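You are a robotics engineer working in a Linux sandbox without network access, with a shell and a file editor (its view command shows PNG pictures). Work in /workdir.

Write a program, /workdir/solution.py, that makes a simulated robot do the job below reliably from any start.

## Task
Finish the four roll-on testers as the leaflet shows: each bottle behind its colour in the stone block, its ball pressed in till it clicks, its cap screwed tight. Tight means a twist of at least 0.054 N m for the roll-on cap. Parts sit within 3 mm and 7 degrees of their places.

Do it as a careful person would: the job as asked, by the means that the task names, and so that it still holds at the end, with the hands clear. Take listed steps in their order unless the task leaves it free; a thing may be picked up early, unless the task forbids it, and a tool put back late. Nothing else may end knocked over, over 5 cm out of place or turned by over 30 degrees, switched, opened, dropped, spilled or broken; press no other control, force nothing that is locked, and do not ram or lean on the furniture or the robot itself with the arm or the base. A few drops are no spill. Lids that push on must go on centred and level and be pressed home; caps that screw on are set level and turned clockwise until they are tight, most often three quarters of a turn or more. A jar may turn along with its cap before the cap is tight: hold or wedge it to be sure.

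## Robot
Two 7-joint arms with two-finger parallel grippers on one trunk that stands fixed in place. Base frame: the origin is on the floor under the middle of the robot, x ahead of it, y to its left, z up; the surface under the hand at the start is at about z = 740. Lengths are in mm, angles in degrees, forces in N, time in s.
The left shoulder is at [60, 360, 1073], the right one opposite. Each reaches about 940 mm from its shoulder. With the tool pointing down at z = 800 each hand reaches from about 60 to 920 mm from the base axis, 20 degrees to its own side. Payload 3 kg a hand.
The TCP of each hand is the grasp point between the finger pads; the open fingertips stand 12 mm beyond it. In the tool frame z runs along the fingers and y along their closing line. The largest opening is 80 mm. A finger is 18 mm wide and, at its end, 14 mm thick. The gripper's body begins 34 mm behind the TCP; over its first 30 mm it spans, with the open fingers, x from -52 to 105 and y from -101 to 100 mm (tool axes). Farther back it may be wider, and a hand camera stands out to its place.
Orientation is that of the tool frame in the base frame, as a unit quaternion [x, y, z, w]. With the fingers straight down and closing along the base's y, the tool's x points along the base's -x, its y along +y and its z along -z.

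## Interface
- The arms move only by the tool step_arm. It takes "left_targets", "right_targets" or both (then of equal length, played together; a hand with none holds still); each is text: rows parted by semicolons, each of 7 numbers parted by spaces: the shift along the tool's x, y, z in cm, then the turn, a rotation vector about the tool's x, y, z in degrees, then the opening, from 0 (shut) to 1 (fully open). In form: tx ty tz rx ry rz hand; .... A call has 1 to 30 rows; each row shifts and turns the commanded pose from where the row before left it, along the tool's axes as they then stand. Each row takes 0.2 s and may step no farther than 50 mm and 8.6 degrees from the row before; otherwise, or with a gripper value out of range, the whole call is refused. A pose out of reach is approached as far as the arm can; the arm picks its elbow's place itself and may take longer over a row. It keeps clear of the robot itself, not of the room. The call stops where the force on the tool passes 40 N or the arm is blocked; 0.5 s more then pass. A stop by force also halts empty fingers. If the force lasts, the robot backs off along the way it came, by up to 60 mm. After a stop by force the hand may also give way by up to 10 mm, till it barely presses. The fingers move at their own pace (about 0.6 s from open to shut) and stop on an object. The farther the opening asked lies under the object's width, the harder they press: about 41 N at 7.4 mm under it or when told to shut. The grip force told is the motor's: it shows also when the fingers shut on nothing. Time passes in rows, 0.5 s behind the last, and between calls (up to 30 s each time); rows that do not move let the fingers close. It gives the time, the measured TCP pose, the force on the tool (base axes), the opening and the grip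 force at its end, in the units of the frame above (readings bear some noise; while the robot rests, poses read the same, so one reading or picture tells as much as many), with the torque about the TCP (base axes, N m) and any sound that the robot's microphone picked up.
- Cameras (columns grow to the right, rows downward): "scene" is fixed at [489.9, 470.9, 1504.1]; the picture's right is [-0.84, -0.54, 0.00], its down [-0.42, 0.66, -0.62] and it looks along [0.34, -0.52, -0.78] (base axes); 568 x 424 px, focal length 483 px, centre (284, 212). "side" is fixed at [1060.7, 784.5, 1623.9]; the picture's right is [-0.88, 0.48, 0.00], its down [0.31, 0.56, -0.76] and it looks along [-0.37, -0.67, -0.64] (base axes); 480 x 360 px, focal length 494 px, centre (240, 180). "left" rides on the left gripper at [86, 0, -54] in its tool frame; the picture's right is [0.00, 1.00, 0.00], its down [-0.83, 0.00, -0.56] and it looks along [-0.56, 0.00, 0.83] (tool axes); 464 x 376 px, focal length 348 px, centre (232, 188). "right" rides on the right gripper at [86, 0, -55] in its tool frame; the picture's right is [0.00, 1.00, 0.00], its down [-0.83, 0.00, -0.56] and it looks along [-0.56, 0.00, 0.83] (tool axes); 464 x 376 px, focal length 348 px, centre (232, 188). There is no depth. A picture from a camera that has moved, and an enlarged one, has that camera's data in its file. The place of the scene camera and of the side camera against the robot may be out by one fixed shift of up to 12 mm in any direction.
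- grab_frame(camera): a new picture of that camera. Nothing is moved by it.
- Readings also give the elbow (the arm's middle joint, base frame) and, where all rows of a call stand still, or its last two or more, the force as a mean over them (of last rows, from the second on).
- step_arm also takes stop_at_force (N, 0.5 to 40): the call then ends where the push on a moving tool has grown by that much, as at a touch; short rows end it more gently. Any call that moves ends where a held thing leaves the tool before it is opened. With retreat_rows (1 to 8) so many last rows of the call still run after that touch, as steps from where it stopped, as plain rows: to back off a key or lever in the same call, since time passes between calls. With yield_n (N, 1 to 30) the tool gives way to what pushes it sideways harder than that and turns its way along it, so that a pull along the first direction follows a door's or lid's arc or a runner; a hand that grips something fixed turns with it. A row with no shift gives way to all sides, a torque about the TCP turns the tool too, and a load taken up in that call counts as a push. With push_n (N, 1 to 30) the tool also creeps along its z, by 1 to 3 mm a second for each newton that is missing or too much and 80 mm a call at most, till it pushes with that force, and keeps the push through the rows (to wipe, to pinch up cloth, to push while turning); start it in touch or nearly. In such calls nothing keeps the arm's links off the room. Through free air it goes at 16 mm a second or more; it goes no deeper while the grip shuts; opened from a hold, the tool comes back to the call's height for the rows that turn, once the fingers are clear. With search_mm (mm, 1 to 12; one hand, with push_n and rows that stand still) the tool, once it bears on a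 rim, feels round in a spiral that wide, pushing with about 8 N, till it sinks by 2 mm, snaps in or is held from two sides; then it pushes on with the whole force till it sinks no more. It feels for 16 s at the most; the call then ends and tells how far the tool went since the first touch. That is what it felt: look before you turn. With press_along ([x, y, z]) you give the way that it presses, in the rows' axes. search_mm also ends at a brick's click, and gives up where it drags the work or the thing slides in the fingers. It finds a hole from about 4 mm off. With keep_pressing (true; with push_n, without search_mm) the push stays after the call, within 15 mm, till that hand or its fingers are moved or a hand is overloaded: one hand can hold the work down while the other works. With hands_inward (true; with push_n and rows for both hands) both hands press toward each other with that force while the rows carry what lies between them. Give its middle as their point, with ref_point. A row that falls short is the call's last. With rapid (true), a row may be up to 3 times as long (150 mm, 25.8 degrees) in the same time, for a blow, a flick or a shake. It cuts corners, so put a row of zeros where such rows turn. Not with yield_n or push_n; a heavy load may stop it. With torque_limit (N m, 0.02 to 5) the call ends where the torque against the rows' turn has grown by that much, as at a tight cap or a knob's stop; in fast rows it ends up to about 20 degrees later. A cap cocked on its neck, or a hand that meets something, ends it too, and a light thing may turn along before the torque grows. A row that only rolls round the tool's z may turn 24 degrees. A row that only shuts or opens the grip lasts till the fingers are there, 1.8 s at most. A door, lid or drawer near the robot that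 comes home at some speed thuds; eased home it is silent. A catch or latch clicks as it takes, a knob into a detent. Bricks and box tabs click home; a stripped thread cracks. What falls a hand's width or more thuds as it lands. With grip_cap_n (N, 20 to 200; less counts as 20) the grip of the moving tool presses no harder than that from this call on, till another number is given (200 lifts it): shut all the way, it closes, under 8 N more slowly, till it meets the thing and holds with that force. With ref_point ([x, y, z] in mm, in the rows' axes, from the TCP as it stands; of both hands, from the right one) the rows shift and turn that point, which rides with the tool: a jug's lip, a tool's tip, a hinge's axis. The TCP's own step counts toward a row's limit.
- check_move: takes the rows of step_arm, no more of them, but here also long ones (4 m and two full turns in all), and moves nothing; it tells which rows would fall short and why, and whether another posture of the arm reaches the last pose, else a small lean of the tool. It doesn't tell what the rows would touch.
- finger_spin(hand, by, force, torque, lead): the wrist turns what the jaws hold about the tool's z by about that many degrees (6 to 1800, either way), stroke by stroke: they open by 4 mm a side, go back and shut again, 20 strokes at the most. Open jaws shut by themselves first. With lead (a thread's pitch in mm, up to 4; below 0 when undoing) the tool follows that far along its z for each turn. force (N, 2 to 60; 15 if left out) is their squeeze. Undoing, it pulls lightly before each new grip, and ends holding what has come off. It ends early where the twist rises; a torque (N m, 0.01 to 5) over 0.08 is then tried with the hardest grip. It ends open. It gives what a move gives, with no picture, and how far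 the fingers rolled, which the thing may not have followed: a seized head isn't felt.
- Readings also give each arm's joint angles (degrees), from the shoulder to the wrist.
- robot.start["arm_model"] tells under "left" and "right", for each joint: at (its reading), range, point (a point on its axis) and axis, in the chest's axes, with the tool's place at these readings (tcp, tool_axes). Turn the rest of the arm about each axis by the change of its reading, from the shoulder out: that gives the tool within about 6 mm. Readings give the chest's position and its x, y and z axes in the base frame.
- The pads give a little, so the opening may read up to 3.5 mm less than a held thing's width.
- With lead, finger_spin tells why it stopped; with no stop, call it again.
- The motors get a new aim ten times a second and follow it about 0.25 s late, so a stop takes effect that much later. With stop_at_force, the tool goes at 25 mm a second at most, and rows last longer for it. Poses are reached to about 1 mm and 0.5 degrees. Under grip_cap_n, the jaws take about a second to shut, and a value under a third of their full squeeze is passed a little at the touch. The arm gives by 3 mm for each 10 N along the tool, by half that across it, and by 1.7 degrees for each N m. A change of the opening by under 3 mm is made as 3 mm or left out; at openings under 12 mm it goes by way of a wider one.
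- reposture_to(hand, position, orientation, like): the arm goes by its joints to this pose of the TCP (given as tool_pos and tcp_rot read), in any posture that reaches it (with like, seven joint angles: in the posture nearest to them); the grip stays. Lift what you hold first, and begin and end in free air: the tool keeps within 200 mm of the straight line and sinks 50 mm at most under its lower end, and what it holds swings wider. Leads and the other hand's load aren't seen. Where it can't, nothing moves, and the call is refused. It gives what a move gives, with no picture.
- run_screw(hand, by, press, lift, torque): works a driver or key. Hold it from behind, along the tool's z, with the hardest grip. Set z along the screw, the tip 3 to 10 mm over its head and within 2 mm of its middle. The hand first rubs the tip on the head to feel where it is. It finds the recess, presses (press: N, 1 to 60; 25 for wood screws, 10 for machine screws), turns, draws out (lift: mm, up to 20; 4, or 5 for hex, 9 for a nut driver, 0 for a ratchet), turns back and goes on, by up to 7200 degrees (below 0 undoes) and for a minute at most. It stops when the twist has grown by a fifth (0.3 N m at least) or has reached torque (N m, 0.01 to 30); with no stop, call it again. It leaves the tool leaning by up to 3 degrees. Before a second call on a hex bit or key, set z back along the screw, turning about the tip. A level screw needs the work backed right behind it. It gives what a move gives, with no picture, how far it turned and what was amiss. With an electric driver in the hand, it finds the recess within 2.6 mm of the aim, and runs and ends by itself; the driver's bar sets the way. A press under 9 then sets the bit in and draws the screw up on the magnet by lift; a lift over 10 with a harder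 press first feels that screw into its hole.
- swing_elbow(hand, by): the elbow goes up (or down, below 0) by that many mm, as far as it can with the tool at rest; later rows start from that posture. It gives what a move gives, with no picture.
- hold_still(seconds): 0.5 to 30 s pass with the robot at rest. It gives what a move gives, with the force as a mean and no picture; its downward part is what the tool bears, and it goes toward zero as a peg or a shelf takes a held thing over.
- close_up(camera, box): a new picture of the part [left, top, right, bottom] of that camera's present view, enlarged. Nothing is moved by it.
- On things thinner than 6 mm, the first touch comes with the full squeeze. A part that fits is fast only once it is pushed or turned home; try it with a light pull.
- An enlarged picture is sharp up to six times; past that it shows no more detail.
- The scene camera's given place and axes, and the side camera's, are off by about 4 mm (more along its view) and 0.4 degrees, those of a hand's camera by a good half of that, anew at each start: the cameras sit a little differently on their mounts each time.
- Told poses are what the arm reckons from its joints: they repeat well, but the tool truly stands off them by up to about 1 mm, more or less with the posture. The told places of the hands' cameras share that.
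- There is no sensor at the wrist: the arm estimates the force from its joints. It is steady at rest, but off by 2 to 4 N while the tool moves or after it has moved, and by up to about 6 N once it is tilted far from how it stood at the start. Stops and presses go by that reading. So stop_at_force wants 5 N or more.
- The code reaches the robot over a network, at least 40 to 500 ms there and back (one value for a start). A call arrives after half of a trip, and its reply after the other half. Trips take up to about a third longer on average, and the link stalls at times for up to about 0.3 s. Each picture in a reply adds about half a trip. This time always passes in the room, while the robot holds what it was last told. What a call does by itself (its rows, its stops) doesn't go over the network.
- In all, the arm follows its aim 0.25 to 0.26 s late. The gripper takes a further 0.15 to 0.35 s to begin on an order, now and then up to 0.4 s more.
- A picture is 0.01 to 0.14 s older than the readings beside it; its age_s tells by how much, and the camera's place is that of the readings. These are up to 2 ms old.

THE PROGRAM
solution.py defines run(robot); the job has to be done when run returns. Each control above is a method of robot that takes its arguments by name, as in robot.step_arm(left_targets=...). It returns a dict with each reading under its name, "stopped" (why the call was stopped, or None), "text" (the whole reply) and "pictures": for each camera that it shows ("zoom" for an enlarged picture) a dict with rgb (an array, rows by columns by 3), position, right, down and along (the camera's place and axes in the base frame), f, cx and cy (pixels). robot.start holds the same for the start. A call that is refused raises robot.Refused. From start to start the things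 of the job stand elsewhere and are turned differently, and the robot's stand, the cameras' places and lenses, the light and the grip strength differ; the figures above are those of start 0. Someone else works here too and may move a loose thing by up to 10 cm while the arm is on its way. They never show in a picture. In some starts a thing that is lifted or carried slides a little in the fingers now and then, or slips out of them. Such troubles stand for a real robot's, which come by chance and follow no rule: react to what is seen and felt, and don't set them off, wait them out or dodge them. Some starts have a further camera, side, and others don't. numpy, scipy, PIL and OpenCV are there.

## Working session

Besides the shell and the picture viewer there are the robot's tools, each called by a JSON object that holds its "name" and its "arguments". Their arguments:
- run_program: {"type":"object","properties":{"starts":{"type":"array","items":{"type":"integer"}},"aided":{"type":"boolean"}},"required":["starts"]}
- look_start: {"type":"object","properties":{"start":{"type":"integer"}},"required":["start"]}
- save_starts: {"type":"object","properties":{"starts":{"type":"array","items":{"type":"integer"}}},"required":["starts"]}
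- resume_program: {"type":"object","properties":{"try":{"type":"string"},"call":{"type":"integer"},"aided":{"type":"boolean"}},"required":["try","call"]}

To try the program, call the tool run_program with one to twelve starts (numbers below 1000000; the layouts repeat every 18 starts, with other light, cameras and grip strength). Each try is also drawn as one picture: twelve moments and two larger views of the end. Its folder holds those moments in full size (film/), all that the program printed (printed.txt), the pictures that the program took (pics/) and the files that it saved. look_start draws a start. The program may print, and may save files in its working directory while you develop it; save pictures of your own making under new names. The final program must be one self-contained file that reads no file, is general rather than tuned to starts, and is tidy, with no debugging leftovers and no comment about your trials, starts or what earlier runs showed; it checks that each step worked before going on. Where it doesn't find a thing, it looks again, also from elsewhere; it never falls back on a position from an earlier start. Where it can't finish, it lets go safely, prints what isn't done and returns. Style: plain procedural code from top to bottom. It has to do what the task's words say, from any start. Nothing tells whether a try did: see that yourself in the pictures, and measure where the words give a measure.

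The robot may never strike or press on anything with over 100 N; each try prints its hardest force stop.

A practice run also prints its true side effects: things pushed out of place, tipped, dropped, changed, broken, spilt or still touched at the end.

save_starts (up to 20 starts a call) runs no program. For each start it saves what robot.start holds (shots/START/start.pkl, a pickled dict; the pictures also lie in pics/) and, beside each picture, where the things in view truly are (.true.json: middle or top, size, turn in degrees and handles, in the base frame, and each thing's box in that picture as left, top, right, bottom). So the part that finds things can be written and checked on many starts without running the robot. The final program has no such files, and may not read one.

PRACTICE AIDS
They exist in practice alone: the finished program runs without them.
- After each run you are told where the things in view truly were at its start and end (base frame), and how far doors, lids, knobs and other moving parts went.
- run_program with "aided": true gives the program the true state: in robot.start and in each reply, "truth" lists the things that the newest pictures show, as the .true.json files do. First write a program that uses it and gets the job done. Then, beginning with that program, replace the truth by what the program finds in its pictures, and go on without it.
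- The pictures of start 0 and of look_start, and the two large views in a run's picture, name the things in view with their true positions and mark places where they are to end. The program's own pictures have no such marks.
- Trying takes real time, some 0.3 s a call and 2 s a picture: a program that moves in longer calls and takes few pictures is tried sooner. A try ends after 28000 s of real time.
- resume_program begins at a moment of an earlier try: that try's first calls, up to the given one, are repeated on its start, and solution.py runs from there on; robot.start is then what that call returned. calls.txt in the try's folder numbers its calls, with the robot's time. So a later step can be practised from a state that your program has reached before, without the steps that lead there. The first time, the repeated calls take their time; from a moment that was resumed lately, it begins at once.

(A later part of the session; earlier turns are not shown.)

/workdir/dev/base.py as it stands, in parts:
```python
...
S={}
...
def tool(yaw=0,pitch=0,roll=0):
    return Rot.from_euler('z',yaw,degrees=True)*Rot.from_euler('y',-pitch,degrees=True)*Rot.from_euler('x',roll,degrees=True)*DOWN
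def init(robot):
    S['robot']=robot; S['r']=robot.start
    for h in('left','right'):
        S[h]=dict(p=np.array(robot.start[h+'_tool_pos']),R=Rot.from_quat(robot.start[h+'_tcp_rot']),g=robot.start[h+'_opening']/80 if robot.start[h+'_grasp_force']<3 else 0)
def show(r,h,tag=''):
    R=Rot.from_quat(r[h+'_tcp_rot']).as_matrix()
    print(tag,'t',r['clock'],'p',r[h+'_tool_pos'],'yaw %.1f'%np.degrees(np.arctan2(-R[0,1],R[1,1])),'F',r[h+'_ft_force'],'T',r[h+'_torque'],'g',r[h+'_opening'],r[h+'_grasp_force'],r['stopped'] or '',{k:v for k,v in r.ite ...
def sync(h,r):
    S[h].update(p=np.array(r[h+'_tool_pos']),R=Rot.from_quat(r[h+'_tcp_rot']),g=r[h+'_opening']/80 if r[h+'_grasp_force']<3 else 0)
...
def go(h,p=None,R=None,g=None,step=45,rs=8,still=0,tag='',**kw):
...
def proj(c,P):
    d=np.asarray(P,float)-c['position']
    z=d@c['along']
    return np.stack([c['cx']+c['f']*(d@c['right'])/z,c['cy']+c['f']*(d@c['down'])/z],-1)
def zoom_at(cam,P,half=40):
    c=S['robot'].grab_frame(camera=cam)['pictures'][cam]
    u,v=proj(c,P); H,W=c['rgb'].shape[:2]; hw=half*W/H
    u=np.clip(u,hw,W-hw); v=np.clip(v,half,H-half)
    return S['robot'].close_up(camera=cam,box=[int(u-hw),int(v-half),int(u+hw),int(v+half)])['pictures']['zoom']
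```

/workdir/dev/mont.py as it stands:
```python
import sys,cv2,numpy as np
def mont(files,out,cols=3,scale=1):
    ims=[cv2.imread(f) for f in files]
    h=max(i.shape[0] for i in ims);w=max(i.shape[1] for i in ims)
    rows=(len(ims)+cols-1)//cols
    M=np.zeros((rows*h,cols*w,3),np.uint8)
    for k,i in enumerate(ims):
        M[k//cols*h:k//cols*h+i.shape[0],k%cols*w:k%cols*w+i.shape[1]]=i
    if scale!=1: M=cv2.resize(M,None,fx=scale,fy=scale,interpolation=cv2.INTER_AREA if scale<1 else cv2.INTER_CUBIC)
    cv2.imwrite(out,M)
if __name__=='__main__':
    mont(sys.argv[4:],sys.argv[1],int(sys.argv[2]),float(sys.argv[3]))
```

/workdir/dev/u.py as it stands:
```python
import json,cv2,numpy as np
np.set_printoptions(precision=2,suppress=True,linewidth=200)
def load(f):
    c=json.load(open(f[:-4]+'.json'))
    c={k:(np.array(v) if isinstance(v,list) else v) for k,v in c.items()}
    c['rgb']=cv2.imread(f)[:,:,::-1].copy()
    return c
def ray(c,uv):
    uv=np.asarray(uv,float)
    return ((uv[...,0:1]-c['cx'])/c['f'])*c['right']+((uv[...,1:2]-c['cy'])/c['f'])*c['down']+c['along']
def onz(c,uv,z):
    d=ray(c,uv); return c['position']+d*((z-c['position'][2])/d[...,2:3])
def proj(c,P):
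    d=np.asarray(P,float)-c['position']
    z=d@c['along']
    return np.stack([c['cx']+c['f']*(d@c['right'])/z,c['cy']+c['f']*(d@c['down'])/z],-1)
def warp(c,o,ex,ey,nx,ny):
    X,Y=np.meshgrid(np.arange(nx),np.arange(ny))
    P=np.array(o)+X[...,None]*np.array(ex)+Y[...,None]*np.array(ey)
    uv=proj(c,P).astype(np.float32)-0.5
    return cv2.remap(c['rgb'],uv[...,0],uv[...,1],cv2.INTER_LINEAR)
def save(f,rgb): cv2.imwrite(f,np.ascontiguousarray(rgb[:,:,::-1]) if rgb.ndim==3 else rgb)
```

```bash
cd /workdir; head -30 runs/007_start3/printed.txt | cut -c1-200
```

```text
 t 161.5 p [550.4, 10.9, 825.9] yaw -100.3 F [1.4, 0.8, 0.0] T [-0.21, 0.1, -0.14] g 32.2 0.0  
 ->[550.  11. 838.] t 164.8 p [550.6, 10.5, 837.2] yaw 0.5 F [-0.1, -0.7, -1.0] T [0.01, 0.08, -0.1] g 32.2 0.0  
 ->[550.  11. 838.] t 169.9 p [550.4, 10.9, 837.5] yaw 170.4 F [0.0, 2.0, -1.0] T [-0.29, 0.03, -0.08] g 32.2 0.0  
 ->[550.  11. 838.] t 171.2 p [550.4, 10.9, 837.7] yaw 170.2 F [-0.8, 2.0, -1.2] T [-0.31, -0.09, -0.15] g 19.7 40.3  
bottle -95 cap -13 rel 278 z 828 tilt 0 0
172.5 [551.9, 11.4, 837.4] [-1.9, -3.4, 20.3] [-0.54, 0.02, -0.17]   bottle -96 cap -28 rel 292 z 827 tilt 1 1
173.8 [552.1, 11.3, 837.3] [-4.3, -5.1, 18.8] [-0.33, -0.04, -0.21]   bottle -96 cap -43 rel 307 z 827 tilt 1 1
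175.1 [551.6, 11.3, 837.1] [-1.4, -5.9, 19.6] [-0.27, 0.28, -0.13]   bottle -96 cap -58 rel 322 z 827 tilt 1 1
176.4 [551.5, 11.6, 836.9] [-4.3, -2.7, 20.1] [-0.15, 0.27, -0.22]   bottle -97 cap -73 rel 336 z 827 tilt 1 1
177.7 [551.4, 11.6, 836.6] [-3.7, -3.4, 19.4] [-0.42, 0.16, -0.11]   bottle -97 cap -88 rel 351 z 827 tilt 1 1
179.0 [551.2, 12.3, 836.6] [-4.5, -3.6, 19.8] [-0.22, 0.09, -0.1]   bottle -97 cap -103 rel 6 z 827 tilt 2 2
180.3 [551.4, 12.7, 836.4] [-3.5, -1.9, 21.2] [-0.21, 0.08, -0.29]   bottle -97 cap -117 rel 20 z 827 tilt 2 2
181.6 [551.8, 13.0, 836.3] [-1.1, -1.5, 17.6] [-0.24, 0.18, -0.08]   bottle -97 cap -132 rel 35 z 827 tilt 3 3
183.3 [552.0, 13.1, 836.1] [-1.1, -0.1, 19.8] [-0.34, 0.0, -0.16]   bottle -97 cap -147 rel 50 z 827 tilt 3 3
184.5 [552.5, 12.0, 835.7] [-0.5, -0.1, 18.2] [-0.39, -0.14, -0.17]   bottle -98 cap -162 rel 64 z 826 tilt 3 3
185.8 [552.8, 11.8, 835.5] [0.0, -1.8, 20.8] [-0.63, 0.16, -0.12]   bottle -99 cap -177 rel 78 z 826 tilt 3 3
187.2 [553.0, 11.4, 835.8] [-1.7, -3.5, 19.9] [-0.3, -0.21, -0.06]   bottle -100 cap 168 rel 92 z 826 tilt 3 3
188.5 [552.9, 11.1, 835.7] [-2.3, -4.8, 20.6] [-0.4, -0.12, -0.07]   bottle -100 cap 153 rel 107 z 826 tilt 3 3
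189.8 [552.8, 10.7, 835.1] [-2.1, -3.9, 21.3] [-0.55, 0.16, -0.12]   bottle -100 cap 138 rel 122 z 826 tilt 3 3
191.0 [552.1, 11.7, 835.0] [-1.2, -4.5, 19.1] [-0.31, 0.23, -0.22]   bottle -101 cap 123 rel 136 z 826 tilt 2 2
192.3 [552.0, 11.6, 834.9] [-3.9, -3.5, 20.0] [-0.39, 0.35, -0.09]   bottle -101 cap 108 rel 151 z 826 tilt 2 2
193.6 [551.1, 12.3, 834.5] [-3.1, -3.2, 18.9] [-0.32, 0.25, -0.1]   bottle -102 cap 93 rel 165 z 825 tilt 1 1
194.9 [551.2, 12.5, 834.3] [-1.3, -1.1, 21.1] [-0.09, 0.38, -0.06]   bottle -102 cap 78 rel 180 z 825 tilt 1 1
 t 196.4 p [550.4, 11.4, 824.9] yaw -99.7 F [0.5, 1.4, 0.1] T [-0.32, -0.03, -0.14] g 31.9 0.1  
 ->[550.  11. 838.] t 199.8 p [550.5, 10.8, 837.6] yaw -0.1 F [0.8, 0.2, -1.3] T [-0.15, 0.06, -0.14] g 31.9 0.1  
 ->[550.  11. 838.] t 204.9 p [550.9, 11.2, 837.6] yaw 170.2 F [0.8, 0.3, 0.4] T [-0.22, 0.0, -0.09] g 31.9 0.0  
 ->[550.  11. 838.] t 206.4 p [550.9, 11.1, 837.6] yaw 170.2 F [0.7, 0.1, 0.5] T [-0.21, 0.02, -0.2] g 20.0 39.8  
bottle -102 cap 78 rel 180 z 825 tilt 0 0
207.4 [551.1, 11.0, 837.5] [0.3, 0.3, 0.6] [-0.12, 0.0, -0.19] stopped in row 2 (right hand): the torque grew by the amount asked; the commanded pose is   bottle -99 cap 76 rel 185 z 825 tilt 0 0
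209.2 [552.0, 11.9, 837.2] [-1.5, -0.2, 0.7] [-0.24, -0.03, -0.24] stopped in row 3 (right hand): the torque grew by the amount asked; the commanded pose is   bottle -101 cap 61 rel 198 z 825 tilt 1 1
```

```bash
cd /workdir; sed -n '117,123p' runs/007_start3/calls.txt; cat > dev/e4.py <<'E'
def yaws(r,h):
    d={t['name'][:9]:t for t in r['truth'] if np.hypot(t['centre'][0]-h[0],t['centre'][1]-h[1])<12}
    b=d['mint roll'];c=d['roll-on c']
    return 'bottle %.0f cap %.0f rel %.0f z %.0f tilt %s %s'%(b['yaw'],c['yaw'],(b['yaw']-c['yaw'])%360,c['centre'][2],b['tilt'],c['tilt'])
def run(robot):
    init(robot)
    h=np.array([550,11.])
    for k,F in enumerate((10,10,20,30)):
        if k:
            r=robot.step_arm(right_targets='0 0 0 0 0 0 0.4;0 0 0 0 0 0 0.4'); sync('right',r); show(r,'right')
            r=go('right',[550,11,836],R=tool(0),g=0.4)
            r=go('right',R=tool(170),g=0.4)
            r=go('right',g=0,still=1); print(yaws(r,h))
        for i in range(6):
            r=robot.step_arm(right_targets=';'.join(['0 0 0 0 0 7.5 0']*6),push_n=F)
            print(F,r['clock'],r['right_tool_pos'],r['right_ft_force'],r['right_torque'],(r['stopped'] or '')[:90],r.get('heard') or '',yaws(r,h))
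E
cat dev/base.py dev/e4.py > solution.py
```

```text
117 193.6 s step_arm
118 194.9 s step_arm
119 196.4 s step_arm
120 199.8 s step_arm
121 204.9 s step_arm
122 206.4 s step_arm
123 207.4 s step_arm
```

{"name": "resume_program", "arguments": {"try": "007_start3", "call": 122, "aided": true}}

```text
start 3: the program ran to its end; ended at 288 s after 36 calls; force stops 0; side effects: roll calendula cap is still touched; picture: runs/008_start3/film.png
truly, at the start (base frame, mm): stone tester block middle [572.0, 5.0, 754.0], turned 4.0 degrees; lavender roll-on bottle middle [638.0, 323.0, 775.0], turned -96.0 degrees; mint roll-on bottle middle [650.0, 110.0, 775.0], turned -90.0 degrees; calendula roll-on bottle middle [520.0, 137.0, 775.0], turned -43.0 degrees; rose roll-on bottle middle [658.0, 240.0, 775.0], turned 67.0 degrees; roller ball middle [683.0, -74.0, 765.0], turned -92.0 degrees; roll-on cap middle [619.0, -103.0, 754.0], turned -68.0 degrees; roller ball middle [682.0, -119.0, 765.0], turned -92.0 degrees; roll-on cap middle [577.0, -96.0, 754.0], turned -96.0 degrees; roller ball middle [681.0, -164.0, 765.0], turned -92.0 degrees; roll-on cap middle [495.0, -130.0, 754.0], turned -100.0 degrees; roller ball middle [679.0, -209.0, 765.0], turned -92.0 degrees; roll-on cap middle [540.0, -208.0, 750.0], turned -110.0 degrees; roller ball holder middle [681.0, -141.0, 751.0], turned -92.0 degrees; roll-on tester leaflet middle [853.0, 77.0, 873.0], turned -96.0 degrees
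truly, at the end (base frame, mm): stone tester block middle [573.0, 2.0, 754.0], turned 1.0 degrees; lavender roll-on bottle middle [638.0, 323.0, 775.0], turned -96.0 degrees; mint roll-on bottle middle [550.0, 12.0, 785.0], turned 91.0 degrees; calendula roll-on bottle middle [542.0, 105.0, 750.0], turned 39.0 degrees; rose roll-on bottle middle [658.0, 240.0, 775.0], turned 67.0 degrees; roller ball middle [594.0, 9.0, 761.0], turned -92.0 degrees; roll-on cap middle [619.0, -103.0, 754.0], turned -68.0 degrees; roll-on cap middle [577.0, -96.0, 754.0], turned -96.0 degrees; roll-on cap middle [551.0, 11.0, 824.0], turned 81.0 degrees; roll-on cap middle [540.0, -208.0, 750.0], turned -110.0 degrees; roller ball holder middle [681.0, -141.0, 751.0], turned -91.0 degrees; roll-on tester leaflet middle [853.0, 77.0, 873.0], turned -96.0 degrees; sage spray bottle middle [530.0, 561.0, 786.0], turned -90.0 degrees; nettle dropper bottle middle [596.0, 561.0, 791.0], turned -112.0 degrees; ginger pill bottle middle [662.0, 561.0, 775.0], turned -79.0 degrees; cayenne pill bottle middle [530.0, 627.0, 775.0], turned -101.0 degrees
 8.6] [-0.41, 0.09, -0.09]   bottle -53 cap -56 rel 3 z 824 tilt 0 0
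10 241.0 [550.0, 10.8, 829.6] [-1.4, 1.1, 9.4] [-0.43, 0.12, -0.16]   bottle -98 cap -101 rel 3 z 824 tilt 0 0
 t 243.0 p [550.0, 10.8, 829.7] yaw -99.7 F [0.4, 2.5, -1.5] T [-0.34, 0.04, -0.08] g 31.6 0.0  
 ->[550.  11. 836.] t 246.3 p [549.6, 10.1, 830.6] yaw -0.3 F [0.4, 0.8, -0.6] T [-0.19, 0.08, -0.22] g 31.6 0.1  
 ->[550.  11. 836.] t 251.4 p [549.9, 10.6, 830.9] yaw 169.7 F [0.8, 0.9, -1.4] T [-0.11, 0.05, -0.07] g 31.6 0.0  
 ->[550.  11. 836.] t 252.9 p [549.9, 10.5, 830.9] yaw 169.6 F [1.5, 1.0, -1.0] T [-0.17, 0.15, -0.13] g 20.3 39.6  
bottle -98 cap -101 rel 3 z 824 tilt 0 0
20 254.9 [550.7, 11.5, 830.8] [-2.1, -1.5, 19.9] [-0.14, 0.21, -0.08]   bottle -136 cap -146 rel 10 z 824 tilt 0 0
20 256.8 [551.1, 11.5, 830.7] [-4.3, -1.5, 21.0] [-0.27, 0.27, -0.24]   bottle 180 cap 170 rel 10 z 824 tilt 1 1
20 258.7 [551.2, 11.3, 830.4] [-1.3, -0.2, 18.6] [-0.21, 0.16, -0.22]   bottle 135 cap 125 rel 10 z 824 tilt 1 1
20 260.7 [551.3, 11.0, 830.3] [-0.3, 0.1, 20.5] [-0.46, 0.13, -0.07]   bottle 90 cap 80 rel 10 z 824 tilt 1 1
20 262.6 [550.9, 10.8, 830.2] [-1.4, -0.4, 19.5] [-0.58, 0.37, -0.22]   bottle 45 cap 35 rel 10 z 824 tilt 1 1
20 264.5 [550.6, 11.2, 830.2] [-3.2, -2.0, 19.9] [-0.12, 0.21, -0.19]   bottle 0 cap -10 rel 10 z 824 tilt 1 1
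 t 266.5 p [550.6, 11.0, 830.4] yaw -100.2 F [0.3, -0.9, -0.1] T [0.02, -0.03, -0.19] g 32.5 0.0  
 ->[550.  11. 836.] t 269.7 p [549.5, 10.4, 825.0] yaw 0.3 F [1.0, -0.2, -1.2] T [-0.16, 0.11, -0.27] g 32.5 0.0  
 ->[550.  11. 836.] t 274.8 p [550.1, 9.9, 824.6] yaw 170.1 F [0.9, 2.0, -0.2] T [-0.21, 0.15, -0.16] g 32.5 0.1  
 ->[550.  11. 836.] t 276.3 p [550.0, 10.0, 824.6] yaw 169.9 F [0.9, 2.0, -0.3] T [-0.24, 0.16, -0.14] g 19.7 40.2  
bottle 0 cap -10 rel 10 z 824 tilt 1 1
30 278.2 [550.6, 12.2, 823.8] [-5.7, -6.0, 31.4] [-0.19, 0.41, -0.06]   bottle -44 cap -54 rel 10 z 824 tilt 1 1
30 280.1 [550.6, 12.0, 823.8] [-6.0, -3.0, 30.1] [-0.54, 0.49, -0.2]   bottle -89 cap -99 rel 10 z 824 tilt 1 1
30 282.0 [551.5, 12.4, 823.7] [-3.6, -2.6, 29.7] [-0.2, 0.1, 0.04]   bottle -134 cap -144 rel 10 z 824 tilt 2 2
30 283.8 [551.9, 11.6, 823.4] [-4.8, -2.9, 28.4] [-0.37, -0.09, -0.07]   bottle -179 cap 171 rel 10 z 824 tilt 2 2
30 285.7 [552.1, 10.4, 823.4] [-3.0, -4.3, 28.1] [-0.57, 0.28, -0.17]   bottle 136 cap 126 rel 10 z 824 tilt 2 2
30 287.6 [550.8, 11.4, 823.3] [-4.7, -2.5, 29.6] [-0.46, 0.14, -0.05]   bottle 91 cap 81 rel 10 z 824 tilt 1 1
```

```bash
cd /workdir; grep -v -e '->' runs/008_start3/printed.txt | head -16 | cut -c1-200
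```

```text
10 208.3 [550.7, 11.2, 837.1] [-0.9, -1.9, 9.3] [-0.19, 0.04, -0.22]   bottle -104 cap 33 rel 223 z 825 tilt 1 0
10 210.2 [550.6, 11.6, 836.7] [-2.0, -0.7, 10.9] [-0.33, 0.18, -0.22]   bottle -105 cap -12 rel 267 z 825 tilt 1 1
10 212.2 [550.7, 11.7, 836.4] [-1.6, 0.2, 9.3] [-0.17, -0.13, -0.05]   bottle -106 cap -57 rel 311 z 824 tilt 1 1
10 214.1 [550.5, 11.9, 836.0] [-1.6, -2.1, 11.1] [-0.19, 0.14, -0.18]   bottle -109 cap -102 rel 353 z 824 tilt 1 1
10 216.0 [550.5, 11.6, 835.9] [-2.0, -0.9, 11.9] [-0.36, 0.17, -0.19]   bottle -144 cap -147 rel 3 z 824 tilt 1 1
10 217.9 [550.8, 11.6, 835.7] [-0.9, -0.9, 12.4] [-0.21, 0.11, -0.04]   bottle 171 cap 168 rel 3 z 824 tilt 1 1
 t 219.8 p [550.7, 11.6, 835.9] yaw -99.8 F [0.6, 0.4, -0.8] T [0.06, 0.18, -0.1] g 32.2 0.0  
bottle 171 cap 168 rel 3 z 824 tilt 0 0
10 231.6 [550.0, 10.8, 829.6] [-1.9, 0.3, 9.2] [-0.24, 0.23, -0.17]   bottle 126 cap 123 rel 3 z 824 tilt 1 1
10 233.4 [549.8, 11.1, 829.6] [-2.4, -0.4, 10.2] [-0.24, 0.13, -0.24]   bottle 81 cap 78 rel 3 z 824 tilt 0 1
10 235.3 [550.1, 10.8, 829.6] [-2.9, 1.3, 9.9] [-0.38, 0.14, -0.2]   bottle 37 cap 34 rel 3 z 824 tilt 0 1
10 237.2 [550.3, 11.0, 829.6] [-2.5, -0.1, 11.7] [-0.24, 0.25, -0.11]   bottle -8 cap -11 rel 3 z 824 tilt 0 0
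10 239.1 [549.8, 10.9, 829.6] [-0.7, 0.2, 8.6] [-0.41, 0.09, -0.09]   bottle -53 cap -56 rel 3 z 824 tilt 0 0
10 241.0 [550.0, 10.8, 829.6] [-1.4, 1.1, 9.4] [-0.43, 0.12, -0.16]   bottle -98 cap -101 rel 3 z 824 tilt 0 0
 t 243.0 p [550.0, 10.8, 829.7] yaw -99.7 F [0.4, 2.5, -1.5] T [-0.34, 0.04, -0.08] g 31.6 0.0  
bottle -98 cap -101 rel 3 z 824 tilt 0 0
```

```bash
cd /workdir; cat > dev/e5.py <<'E'
def yaws(r,h):
    d={t['name'][:9]:t for t in r['truth'] if np.hypot(t['centre'][0]-h[0],t['centre'][1]-h[1])<12 and t['centre'][2]>900}
    if 'mint roll' not in d or 'roll-on c' not in d: return str(d)
    b=d['mint roll'];c=d['roll-on c']
    return 'bottle %.0f cap %.0f rel %.0f z %.0f %.0f tilt %s %s'%(b['yaw'],c['yaw'],(b['yaw']-c['yaw'])%360,b['centre'][2],c['centre'][2],b['tilt'],c['tilt'])
def run(robot):
    init(robot)
    h=np.array([550,11.])
    go('right',[550.9,11.1,880],step=10)
    go('right',[550,11,1020],tool(0),step=20)
    go('left',[550,200,960],tool(90))
    go('left',[550,120,950],tool(90,-85))
    robot.grab_frame(camera='left'); robot.grab_frame(camera='scene'); robot.grab_frame(camera='side')
    go('left',[550,11,955],tool(90,-90),g=0.6,step=20)
    go('left',g=0,still=1)
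    r=robot.grab_frame(camera='scene'); robot.grab_frame(camera='side'); print(yaws(r,h))
    for tq,by in ((0.03,140),(0.03,60),(0.04,40),(0.054,30),(0.07,30),(0.1,30),(0.15,30),(0.2,30)):
        r=robot.finger_spin(hand='right',by=by,force=15,torque=tq,lead=3); show(r,'right','spin %s'%tq); print(yaws(r,h))
E
cat dev/base.py dev/e5.py > solution.py
```

```text
(no output)
```

{"name": "resume_program", "arguments": {"try": "007_start3", "call": 122, "aided": true}}

```text
start 3: the program ran to its end; ended at 362 s after 19 calls; force stops 0; side effects: roll mint is still touched; picture: runs/009_start3/film.png
truly, at the start (base frame, mm): stone tester block middle [572.0, 5.0, 754.0], turned 4.0 degrees; lavender roll-on bottle middle [638.0, 323.0, 775.0], turned -96.0 degrees; mint roll-on bottle middle [650.0, 110.0, 775.0], turned -90.0 degrees; calendula roll-on bottle middle [520.0, 137.0, 775.0], turned -43.0 degrees; rose roll-on bottle middle [658.0, 240.0, 775.0], turned 67.0 degrees; roller ball middle [683.0, -74.0, 765.0], turned -92.0 degrees; roll-on cap middle [619.0, -103.0, 754.0], turned -68.0 degrees; roller ball middle [682.0, -119.0, 765.0], turned -92.0 degrees; roll-on cap middle [577.0, -96.0, 754.0], turned -96.0 degrees; roller ball middle [681.0, -164.0, 765.0], turned -92.0 degrees; roll-on cap middle [495.0, -130.0, 754.0], turned -100.0 degrees; roller ball middle [679.0, -209.0, 765.0], turned -92.0 degrees; roll-on cap middle [540.0, -208.0, 750.0], turned -110.0 degrees; roller ball holder middle [681.0, -141.0, 751.0], turned -92.0 degrees; roll-on tester leaflet middle [853.0, 77.0, 873.0], turned -96.0 degrees
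truly, at the end (base frame, mm): stone tester block middle [573.0, 1.0, 754.0], turned 1.0 degrees; lavender roll-on bottle middle [638.0, 323.0, 775.0], turned -96.0 degrees; mint roll-on bottle middle [550.0, 11.0, 974.0], turned 85.0 degrees; calendula roll-on bottle middle [542.0, 105.0, 750.0], turned 39.0 degrees; rose roll-on bottle middle [658.0, 240.0, 775.0], turned 67.0 degrees; roller ball middle [594.0, 9.0, 761.0], turned -92.0 degrees; roll-on cap middle [619.0, -103.0, 754.0], turned -68.0 degrees; roll-on cap middle [577.0, -96.0, 754.0], turned -96.0 degrees; roller ball middle [680.0, -164.0, 765.0], turned -91.0 degrees; roll-on cap middle [550.0, 11.0, 1013.0], turned 77.0 degrees; roller ball middle [679.0, -209.0, 765.0], turned -91.0 degrees; roll-on cap middle [540.0, -208.0, 750.0], turned -110.0 degrees; roller ball holder middle [681.0, -141.0, 751.0], turned -91.0 degrees; roll-on tester leaflet middle [853.0, 77.0, 873.0], turned -96.0 degrees
.2, 1019.8] yaw 0.1 F [1.2, 1.1, -1.8] T [-0.21, 0.09, -0.24] g 20.0 40.0  
 ->[550. 200. 960.] t 216.2 p [550.1, 200.1, 959.8] yaw 90.2 F [-0.1, 0.8, 0.1] T [-0.29, 0.09, 0.11] g 33.1 0.1  
 ->[550. 120. 950.] t 219.3 p [550.4, 119.8, 949.9] yaw 89.9 F [-0.7, -1.7, -2.3] T [-0.23, -0.08, -0.02] g 33.1 0.0  
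 ->[550.  11. 955.] t 222.1 p [549.9, 13.0, 953.0] yaw 90.0 F [-0.2, 2.3, -10.6] T [-1.35, -0.33, -0.22] g 48.1 0.0  
 ->[550.  11. 955.] t 224.1 p [549.8, 12.6, 953.1] yaw 90.1 F [1.4, 3.0, -4.7] T [-1.23, -0.12, -0.45] g 18.6 40.3  
bottle 88 cap -92 rel 180 z 972 1013 tilt 1 1
spin 0.03 t 266.2 p [549.8, 10.0, 1029.5] yaw 20.0 F [0.8, 0.7, 0.1] T [-0.18, 0.09, -0.24] g 52.8 0.2 the twist at the wrist rose to the torque asked for {'fingers rolled': 95.0, 'strokes': 4}
bottle 86 cap 165 rel 281 z 974 1014 tilt 0 0
spin 0.03 t 281.9 p [550.0, 10.5, 1029.2] yaw -46.3 F [1.8, 1.2, -1.2] T [-0.01, 0.25, -0.21] g 31.9 0.1 the twist at the wrist rose to the torque asked for {'fingers rolled': 47.0, 'strokes': 2}
bottle 86 cap 98 rel 348 z 974 1013 tilt 0 0
spin 0.04 t 300.4 p [549.8, 10.6, 1029.4] yaw -5.3 F [0.9, 0.3, -0.1] T [-0.16, 0.09, -0.17] g 31.3 0.0 the twist at the wrist rose to the torque asked for {'fingers rolled': 2.0, 'strokes': 2}
bottle 86 cap 93 rel 353 z 974 1013 tilt 0 0
spin 0.054 t 312.6 p [549.8, 10.7, 1029.4] yaw -7.0 F [1.1, -0.3, -0.8] T [-0.11, 0.19, -0.11] g 32.2 0.1 the twist at the wrist rose to the torque asked for {'fingers rolled': 2.0, 'strokes': 2}
bottle 86 cap 90 rel 356 z 974 1013 tilt 0 0
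spin 0.07 t 324.8 p [549.9, 10.8, 1029.4] yaw -10.7 F [0.4, 1.0, -0.6] T [-0.18, 0.06, -0.19] g 32.2 0.1 the twist at the wrist rose to the torque asked for {'fingers rolled': 2.0, 'strokes': 2}
bottle 86 cap 85 rel 1 z 974 1013 tilt 0 0
spin 0.1 t 337.0 p [549.7, 10.9, 1029.2] yaw -21.9 F [0.7, 1.5, 0.3] T [-0.22, 0.23, -0.19] g 32.2 0.1 the twist at the wrist rose to the torque asked for {'fingers rolled': 2.0, 'strokes': 2}
bottle 86 cap 77 rel 9 z 974 1013 tilt 0 0
spin 0.15 t 349.2 p [550.0, 10.7, 1029.2] yaw -32.5 F [0.0, 0.7, -0.9] T [-0.1, 0.03, -0.17] g 31.9 0.1 the twist at the wrist rose to the torque asked for {'fingers rolled': 2.0, 'strokes': 2}
bottle 85 cap 77 rel 8 z 974 1013 tilt 0 0
spin 0.2 t 361.7 p [549.7, 10.9, 1029.2] yaw -42.9 F [-0.3, 1.4, -1.6] T [-0.17, 0.1, -0.11] g 32.2 0.1 the twist at the wrist rose to the torque asked for {'fingers rolled': 8.0, 'strokes': 2}
bottle 85 cap 77 rel 8 z 974 1013 tilt 0 0
```

```bash
cd /workdir; head -16 runs/009_start3/printed.txt | cut -c1-300
```

```text
 ->[550.9  11.1 880. ] t 208.1 p [550.7, 10.3, 879.6] yaw 170.2 F [-0.3, 2.0, -2.2] T [-0.3, 0.09, -0.27] g 20.0 40.2  
 ->[ 550.   11. 1020.] t 213.2 p [549.5, 11.2, 1019.8] yaw 0.1 F [1.2, 1.1, -1.8] T [-0.21, 0.09, -0.24] g 20.0 40.0  
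 ->[550. 200. 960.] t 216.2 p [550.1, 200.1, 959.8] yaw 90.2 F [-0.1, 0.8, 0.1] T [-0.29, 0.09, 0.11] g 33.1 0.1  
 ->[550. 120. 950.] t 219.3 p [550.4, 119.8, 949.9] yaw 89.9 F [-0.7, -1.7, -2.3] T [-0.23, -0.08, -0.02] g 33.1 0.0  
 ->[550.  11. 955.] t 222.1 p [549.9, 13.0, 953.0] yaw 90.0 F [-0.2, 2.3, -10.6] T [-1.35, -0.33, -0.22] g 48.1 0.0  
 ->[550.  11. 955.] t 224.1 p [549.8, 12.6, 953.1] yaw 90.1 F [1.4, 3.0, -4.7] T [-1.23, -0.12, -0.45] g 18.6 40.3  
bottle 88 cap -92 rel 180 z 972 1013 tilt 1 1
spin 0.03 t 266.2 p [549.8, 10.0, 1029.5] yaw 20.0 F [0.8, 0.7, 0.1] T [-0.18, 0.09, -0.24] g 52.8 0.2 the twist at the wrist rose to the torque asked for {'fingers rolled': 95.0, 'strokes': 4}
bottle 86 cap 165 rel 281 z 974 1014 tilt 0 0
spin 0.03 t 281.9 p [550.0, 10.5, 1029.2] yaw -46.3 F [1.8, 1.2, -1.2] T [-0.01, 0.25, -0.21] g 31.9 0.1 the twist at the wrist rose to the torque asked for {'fingers rolled': 47.0, 'strokes': 2}
bottle 86 cap 98 rel 348 z 974 1013 tilt 0 0
spin 0.04 t 300.4 p [549.8, 10.6, 1029.4] yaw -5.3 F [0.9, 0.3, -0.1] T [-0.16, 0.09, -0.17] g 31.3 0.0 the twist at the wrist rose to the torque asked for {'fingers rolled': 2.0, 'strokes': 2}
bottle 86 cap 93 rel 353 z 974 1013 tilt 0 0
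spin 0.054 t 312.6 p [549.8, 10.7, 1029.4] yaw -7.0 F [1.1, -0.3, -0.8] T [-0.11, 0.19, -0.11] g 32.2 0.1 the twist at the wrist rose to the torque asked for {'fingers rolled': 2.0, 'strokes': 2}
bottle 86 cap 90 rel 356 z 974 1013 tilt 0 0
spin 0.07 t 324.8 p [549.9, 10.8, 1029.4] yaw -10.7 F [0.4, 1.0, -0.6] T [-0.18, 0.06, -0.19] g 32.2 0.1 the twist at the wrist rose to the torque asked for {'fingers rolled': 2.0, 'strokes': 2}
```

```bash
cd /workdir; cat > dev/e6.py <<'E'
def run(robot):
    init(robot)
    go('right',[480,-260,1000],tool(0))
    go('left',[560,60,1000],tool(0),g=0.3)
    go('right',[560,-300,1060],tool(90,0))
    go('right',[560,-200,1080],tool(90,56))
    robot.grab_frame(camera='right')
    go('left',R=tool(90))
    robot.grab_frame(camera='right')
    zoom_at('right',[560,60,1020],70)
    go('left',R=tool(0))
    go('left',[560,60,1060])
    zoom_at('right',[560,60,1080],80)
    go('left',[560,60,1000],tool(0),g=1)
    go('right',[560,-300,1060],tool(90,0))
    go('right',[480,-260,1000],tool(0),g=1)
    robot.close_up(camera='left',box=[0,240,160,370])
    go('left',g=0,still=2)
    robot.close_up(camera='left',box=[152,246,312,376])
E
cat dev/base.py dev/e6.py > solution.py
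```

```text
(no output)
```

{"name": "run_program", "arguments": {"starts": [9]}}

```text
start 9: the program ran to its end; ended at 27 s after 19 calls; force stops 0; side effects: none; picture: runs/010_start9/film.png
truly, at the start (base frame, mm): stone tester block middle [652.0, 71.0, 754.0], turned -77.0 degrees; lavender roll-on bottle middle [640.0, 234.0, 775.0], turned -124.0 degrees; mint roll-on bottle middle [725.0, 216.0, 775.0], turned -133.0 degrees; calendula roll-on bottle middle [520.0, 117.0, 775.0], turned -80.0 degrees; rose roll-on bottle middle [754.0, 298.0, 775.0], turned 130.0 degrees; roller ball middle [709.0, -97.0, 765.0], turned -103.0 degrees; roll-on cap middle [512.0, -50.0, 754.0], turned -126.0 degrees; roller ball middle [699.0, -140.0, 765.0], turned -103.0 degrees; roll-on cap middle [565.0, -59.0, 754.0], turned -71.0 degrees; roller ball middle [689.0, -184.0, 765.0], turned -103.0 degrees; roll-on cap middle [471.0, -126.0, 754.0], turned -93.0 degrees; roller ball middle [678.0, -228.0, 765.0], turned -103.0 degrees; roll-on cap middle [486.0, -206.0, 754.0], turned -110.0 degrees; roller ball holder middle [694.0, -162.0, 751.0], turned -103.0 degrees; roll-on tester leaflet middle [875.0, -75.0, 873.0], turned -95.0 degrees
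truly, at the end (base frame, mm): stone tester block middle [652.0, 71.0, 754.0], turned -77.0 degrees; lavender roll-on bottle middle [640.0, 234.0, 775.0], turned -124.0 degrees; mint roll-on bottle middle [725.0, 216.0, 775.0], turned -133.0 degrees; calendula roll-on bottle middle [520.0, 117.0, 775.0], turned -80.0 degrees; rose roll-on bottle middle [754.0, 298.0, 775.0], turned 130.0 degrees; roller ball middle [709.0, -97.0, 765.0], turned -103.0 degrees; roll-on cap middle [512.0, -50.0, 754.0], turned -126.0 degrees; roller ball middle [699.0, -140.0, 765.0], turned -103.0 degrees; roll-on cap middle [565.0, -59.0, 754.0], turned -71.0 degrees; roller ball middle [689.0, -184.0, 765.0], turned -103.0 degrees; roll-on cap middle [471.0, -126.0, 754.0], turned -93.0 degrees; roller ball middle [678.0, -228.0, 765.0], turned -103.0 degrees; roll-on cap middle [486.0, -206.0, 754.0], turned -110.0 degrees; roller ball holder middle [694.0, -162.0, 751.0], turned -103.0 degrees; roll-on tester leaflet middle [875.0, -75.0, 873.0], turned -95.0 degrees
 ->[ 480. -260. 1000.] t 1.4 p [479.2, -260.2, 999.6] yaw 0.1 F [-0.6, 1.3, 0.6] T [-0.1, -0.15, 0.01] g 80.0 0.0  
 ->[ 560.   60. 1000.] t 2.9 p [560.0, 59.2, 999.4] yaw 0.2 F [-0.3, 0.9, 0.5] T [-0.2, -0.07, 0.26] g 23.8 0.1  
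 ->[ 560. -300. 1060.] t 6.0 p [560.5, -299.6, 1060.8] yaw 90.2 F [-0.7, -0.1, -1.4] T [-0.12, -0.21, -0.1] g 80.0 0.0  
 ->[ 560. -200. 1080.] t 8.4 p [560.3, -199.4, 1080.0] yaw 90.1 F [-2.5, 1.4, 0.3] T [-0.04, -0.31, -0.31] g 80.0 0.0  
 ->[ 560.   60. 1000.] t 12.0 p [560.4, 59.6, 1000.1] yaw 90.2 F [-0.1, 0.3, 0.8] T [-0.06, 0.05, 0.05] g 23.8 0.1  
 ->[ 560.   60. 1000.] t 15.8 p [560.0, 59.4, 1000.1] yaw -0.3 F [-0.4, 0.1, 0.9] T [-0.12, 0.11, 0.07] g 23.8 0.2  
 ->[ 560.   60. 1060.] t 16.9 p [560.0, 59.7, 1060.1] yaw -0.1 F [-0.4, 0.2, -0.1] T [-0.09, -0.14, 0.09] g 23.8 0.1  
 ->[ 560.   60. 1000.] t 19.1 p [560.2, 59.5, 1000.1] yaw -0.1 F [0.2, -0.9, 0.3] T [0.03, 0.08, 0.11] g 79.8 0.1  
 ->[ 560. -300. 1060.] t 21.5 p [559.9, -299.9, 1060.0] yaw 89.8 F [0.0, 1.2, -0.2] T [-0.17, -0.17, -0.18] g 80.0 0.0  
 ->[ 480. -260. 1000.] t 24.6 p [480.4, -260.4, 999.9] yaw -0.1 F [-0.1, 0.8, 1.1] T [-0.07, 0.0, 0.06] g 80.0 0.0  
 ->[ 560.   60. 1000.] t 26.9 p [560.3, 59.5, 1000.2] yaw -0.1 F [-1.7, 0.1, 0.4] T [-0.07, -0.14, 0.15] g 0.0 32.7
```

```bash
cd /workdir; cd runs/010_start9/pics; ls *.png;  python3 /workdir/dev/mont.py /workdir/view/a.png 4 1 $(ls *.png | tail -8)
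```

```text
000_left.png
000_right.png
000_scene.png
000_side.png
006_right.png
009_right.png
010_right.png
011_zoom.png
014_right.png
016_zoom.png
021_zoom.png
023_zoom.png
```

View /workdir/view/a.png

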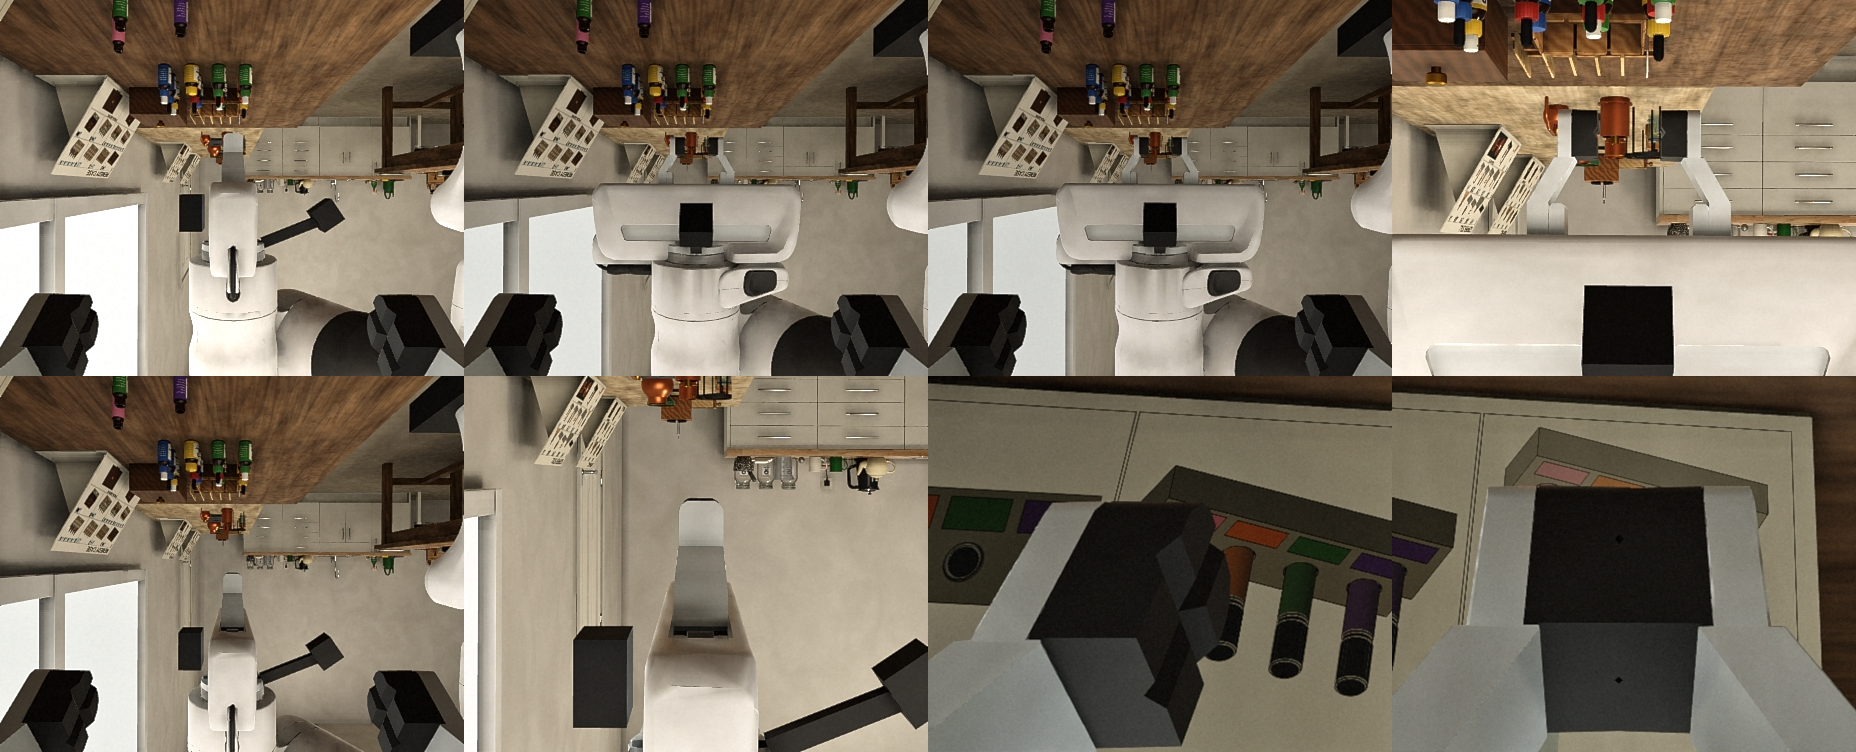

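```bash
cd /workdir; cat > dev/t.py <<'E'
import sys; sys.path.insert(0,'dev')
from u import *
ims=[]
for f,z0 in (('006_right',1000),('009_right',1000)):
    c=load('runs/010_start9/pics/%s.png'%f)
    k=3
    w=warp(c,[560-130,59.5,z0+230],[1/k,0,0],[0,0,-1/k],260*k,250*k).copy()
    for x in range(-120,130,20):
        cv2.line(w,((x+130)*k,0),((x+130)*k,250*k),(0,255,255) if x else (255,0,0),1); cv2.putText(w,str(x),((x+130)*k+2,12),0,.4,(255,0,0))
    for z in range(-20,230,20):
        cv2.line(w,(0,(230-z)*k),(260*k,(230-z)*k),(0,255,255) if z else (255,0,0),1); cv2.putText(w,str(z),(2,(230-z)*k-2),0,.4,(255,0,0))
    ims.append(w)
save('view/a.png',np.hstack(ims))
E
python3 dev/t.py
```

```text
(no output)
```

View /workdir/view/a.png

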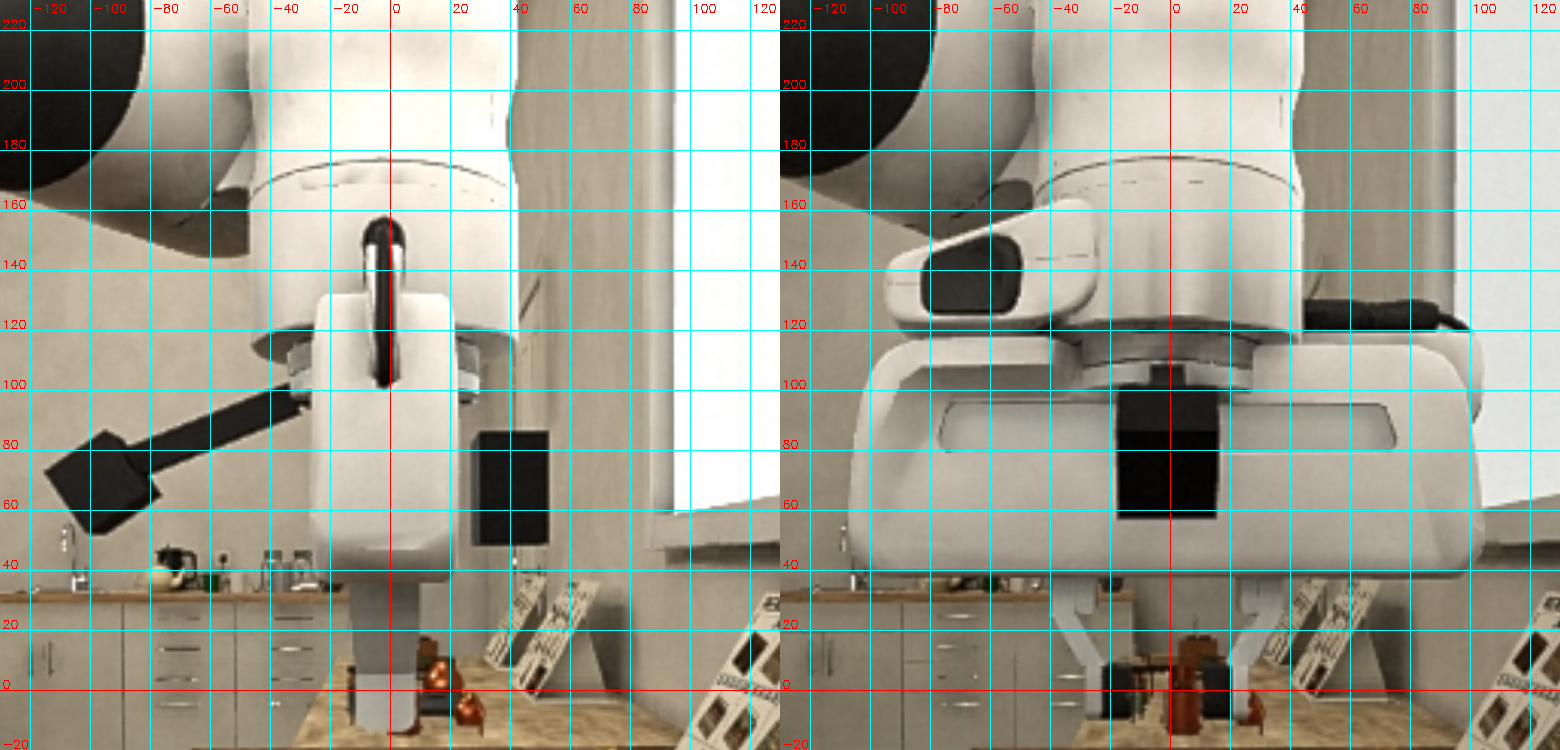

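```bash
cd /workdir; cat > dev/d1.py <<'E'
import json
SH={'left':np.array([60,360.]),'right':np.array([60,-360.])}
LOG=[]
def q(h,*a,**k):
    import io,contextlib
    with contextlib.redirect_stdout(io.StringIO()):
        return go(h,*a,**k)
def keep(tag,c,r,**k):
    LOG.append(dict(tag=tag,pic=c,truth=r['truth'],**k))
def snap(h,tag):
    r=S['robot'].grab_frame(camera=h); keep(tag,r['pictures'][h],r,hand=h,tool=(S['r'][h+'_tool_pos'],S['r'][h+'_tcp_rot'],S['r'][h+'_opening'])); return r
def aim(P,yaw,tilt,dist,row=0):
    R=tool(yaw,tilt); d=np.array([-0.5626,0,0.8267])+row*np.array([-0.8267,0,-0.5626]); d/=np.linalg.norm(d)
    return np.array(P)-R.apply(np.array([86,0,-54])+dist*d),R
def zoom(h,P,half,tag):
    R=Rot.from_quat(S['r'][h+'_tcp_rot']); c=dict(position=S['r'][h+'_tool_pos']+R.apply([86,0,-54]),right=R.apply([0,1,0]),down=R.apply([-.8267,0,-.5626]),along=R.apply([-.5626,0,.8267]),f=347.8,cx=232,cy=188)
    u,v=proj(c,P); hw=half*464/376; u=np.clip(u,hw,464-hw); v=np.clip(v,half,376-half)
    r=S['robot'].close_up(camera=h,box=[int(u-hw),int(v-half),int(u+hw),int(v+half)])
    keep(tag,r['pictures']['zoom'],r,hand=h,P=P,tool=(S['r'][h+'_tool_pos'],S['r'][h+'_tcp_rot'],S['r'][h+'_opening']))
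def run(robot):
    init(robot)
    T={}
    for h,s in(('left',1),('right',-1)):
        q(h,[460,190*s,1080],tool(0),still=1)
    for h,s in(('left',1),('right',-1)):
        for t in snap(h,'A')['truth']: T[t['name'],tuple(t['centre'])]=t
    for h,s in(('left',1),('right',-1)):
        q(h,[600,150*s,1080],tool(0,-22),still=1)
    for h,s in(('left',1),('right',-1)):
        for t in snap(h,'B')['truth']: T[t['name'],tuple(t['centre'])]=t
    for h,s in(('left',1),('right',-1)):
        q(h,[460,380*s,1050],tool(0))
    T=list(T.values())
    B=[t for t in T if 'block' in t['name']][0]; c=np.array([*B['centre'][:2],768.])
    for h,s in(('left',1),('right',-1)):
        d=c[:2]-SH[h]; rad=np.degrees(np.arctan2(d[1],d[0]))
        for dy,t,dist in((-55,5,215),(0,-22,230),(0,15,200),(55,5,215)):
            p,R=aim(c,rad+dy,t,dist,0.1); q(h,p,R,still=2); snap(h,'cal')
        q(h,S[h]['p']*[1,1,0]+[0,0,950])
        if h=='left': L=[t for t in T if 'roll-on bottle' in t['name']][:2]
        else: L=sorted([t for t in T if 'cap' in t['name']],key=lambda t:-t['tilt'])[::3]+[t for t in T if t['name']=='roller ball'][:1]
        for t in L:
            P=np.array(t['centre']); d=P[:2]-SH[h]; rad=np.degrees(np.arctan2(d[1],d[0]))
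            p,R=aim(P,rad,5,175 if h=='left' else 150,0.1); q(h,[p[0],p[1],900],R); q(h,p,R,still=2); zoom(h,P,85 if h=='left' else 50,t['name']); q(h,[p[0],p[1],900],R)
        q(h,[460,380*s,1050],tool(0))
    pickle.dump(dict(log=LOG,things=T,start={k:v for k,v in robot.start.items() if k!='pictures'},pics={k:{a:b for a,b in v.items() if a!='rgb'} for k,v in robot.start['pictures'].items()}),open('data.pkl','wb'))
E
cat dev/base.py dev/d1.py > solution.py
```

```text
(no output)
```

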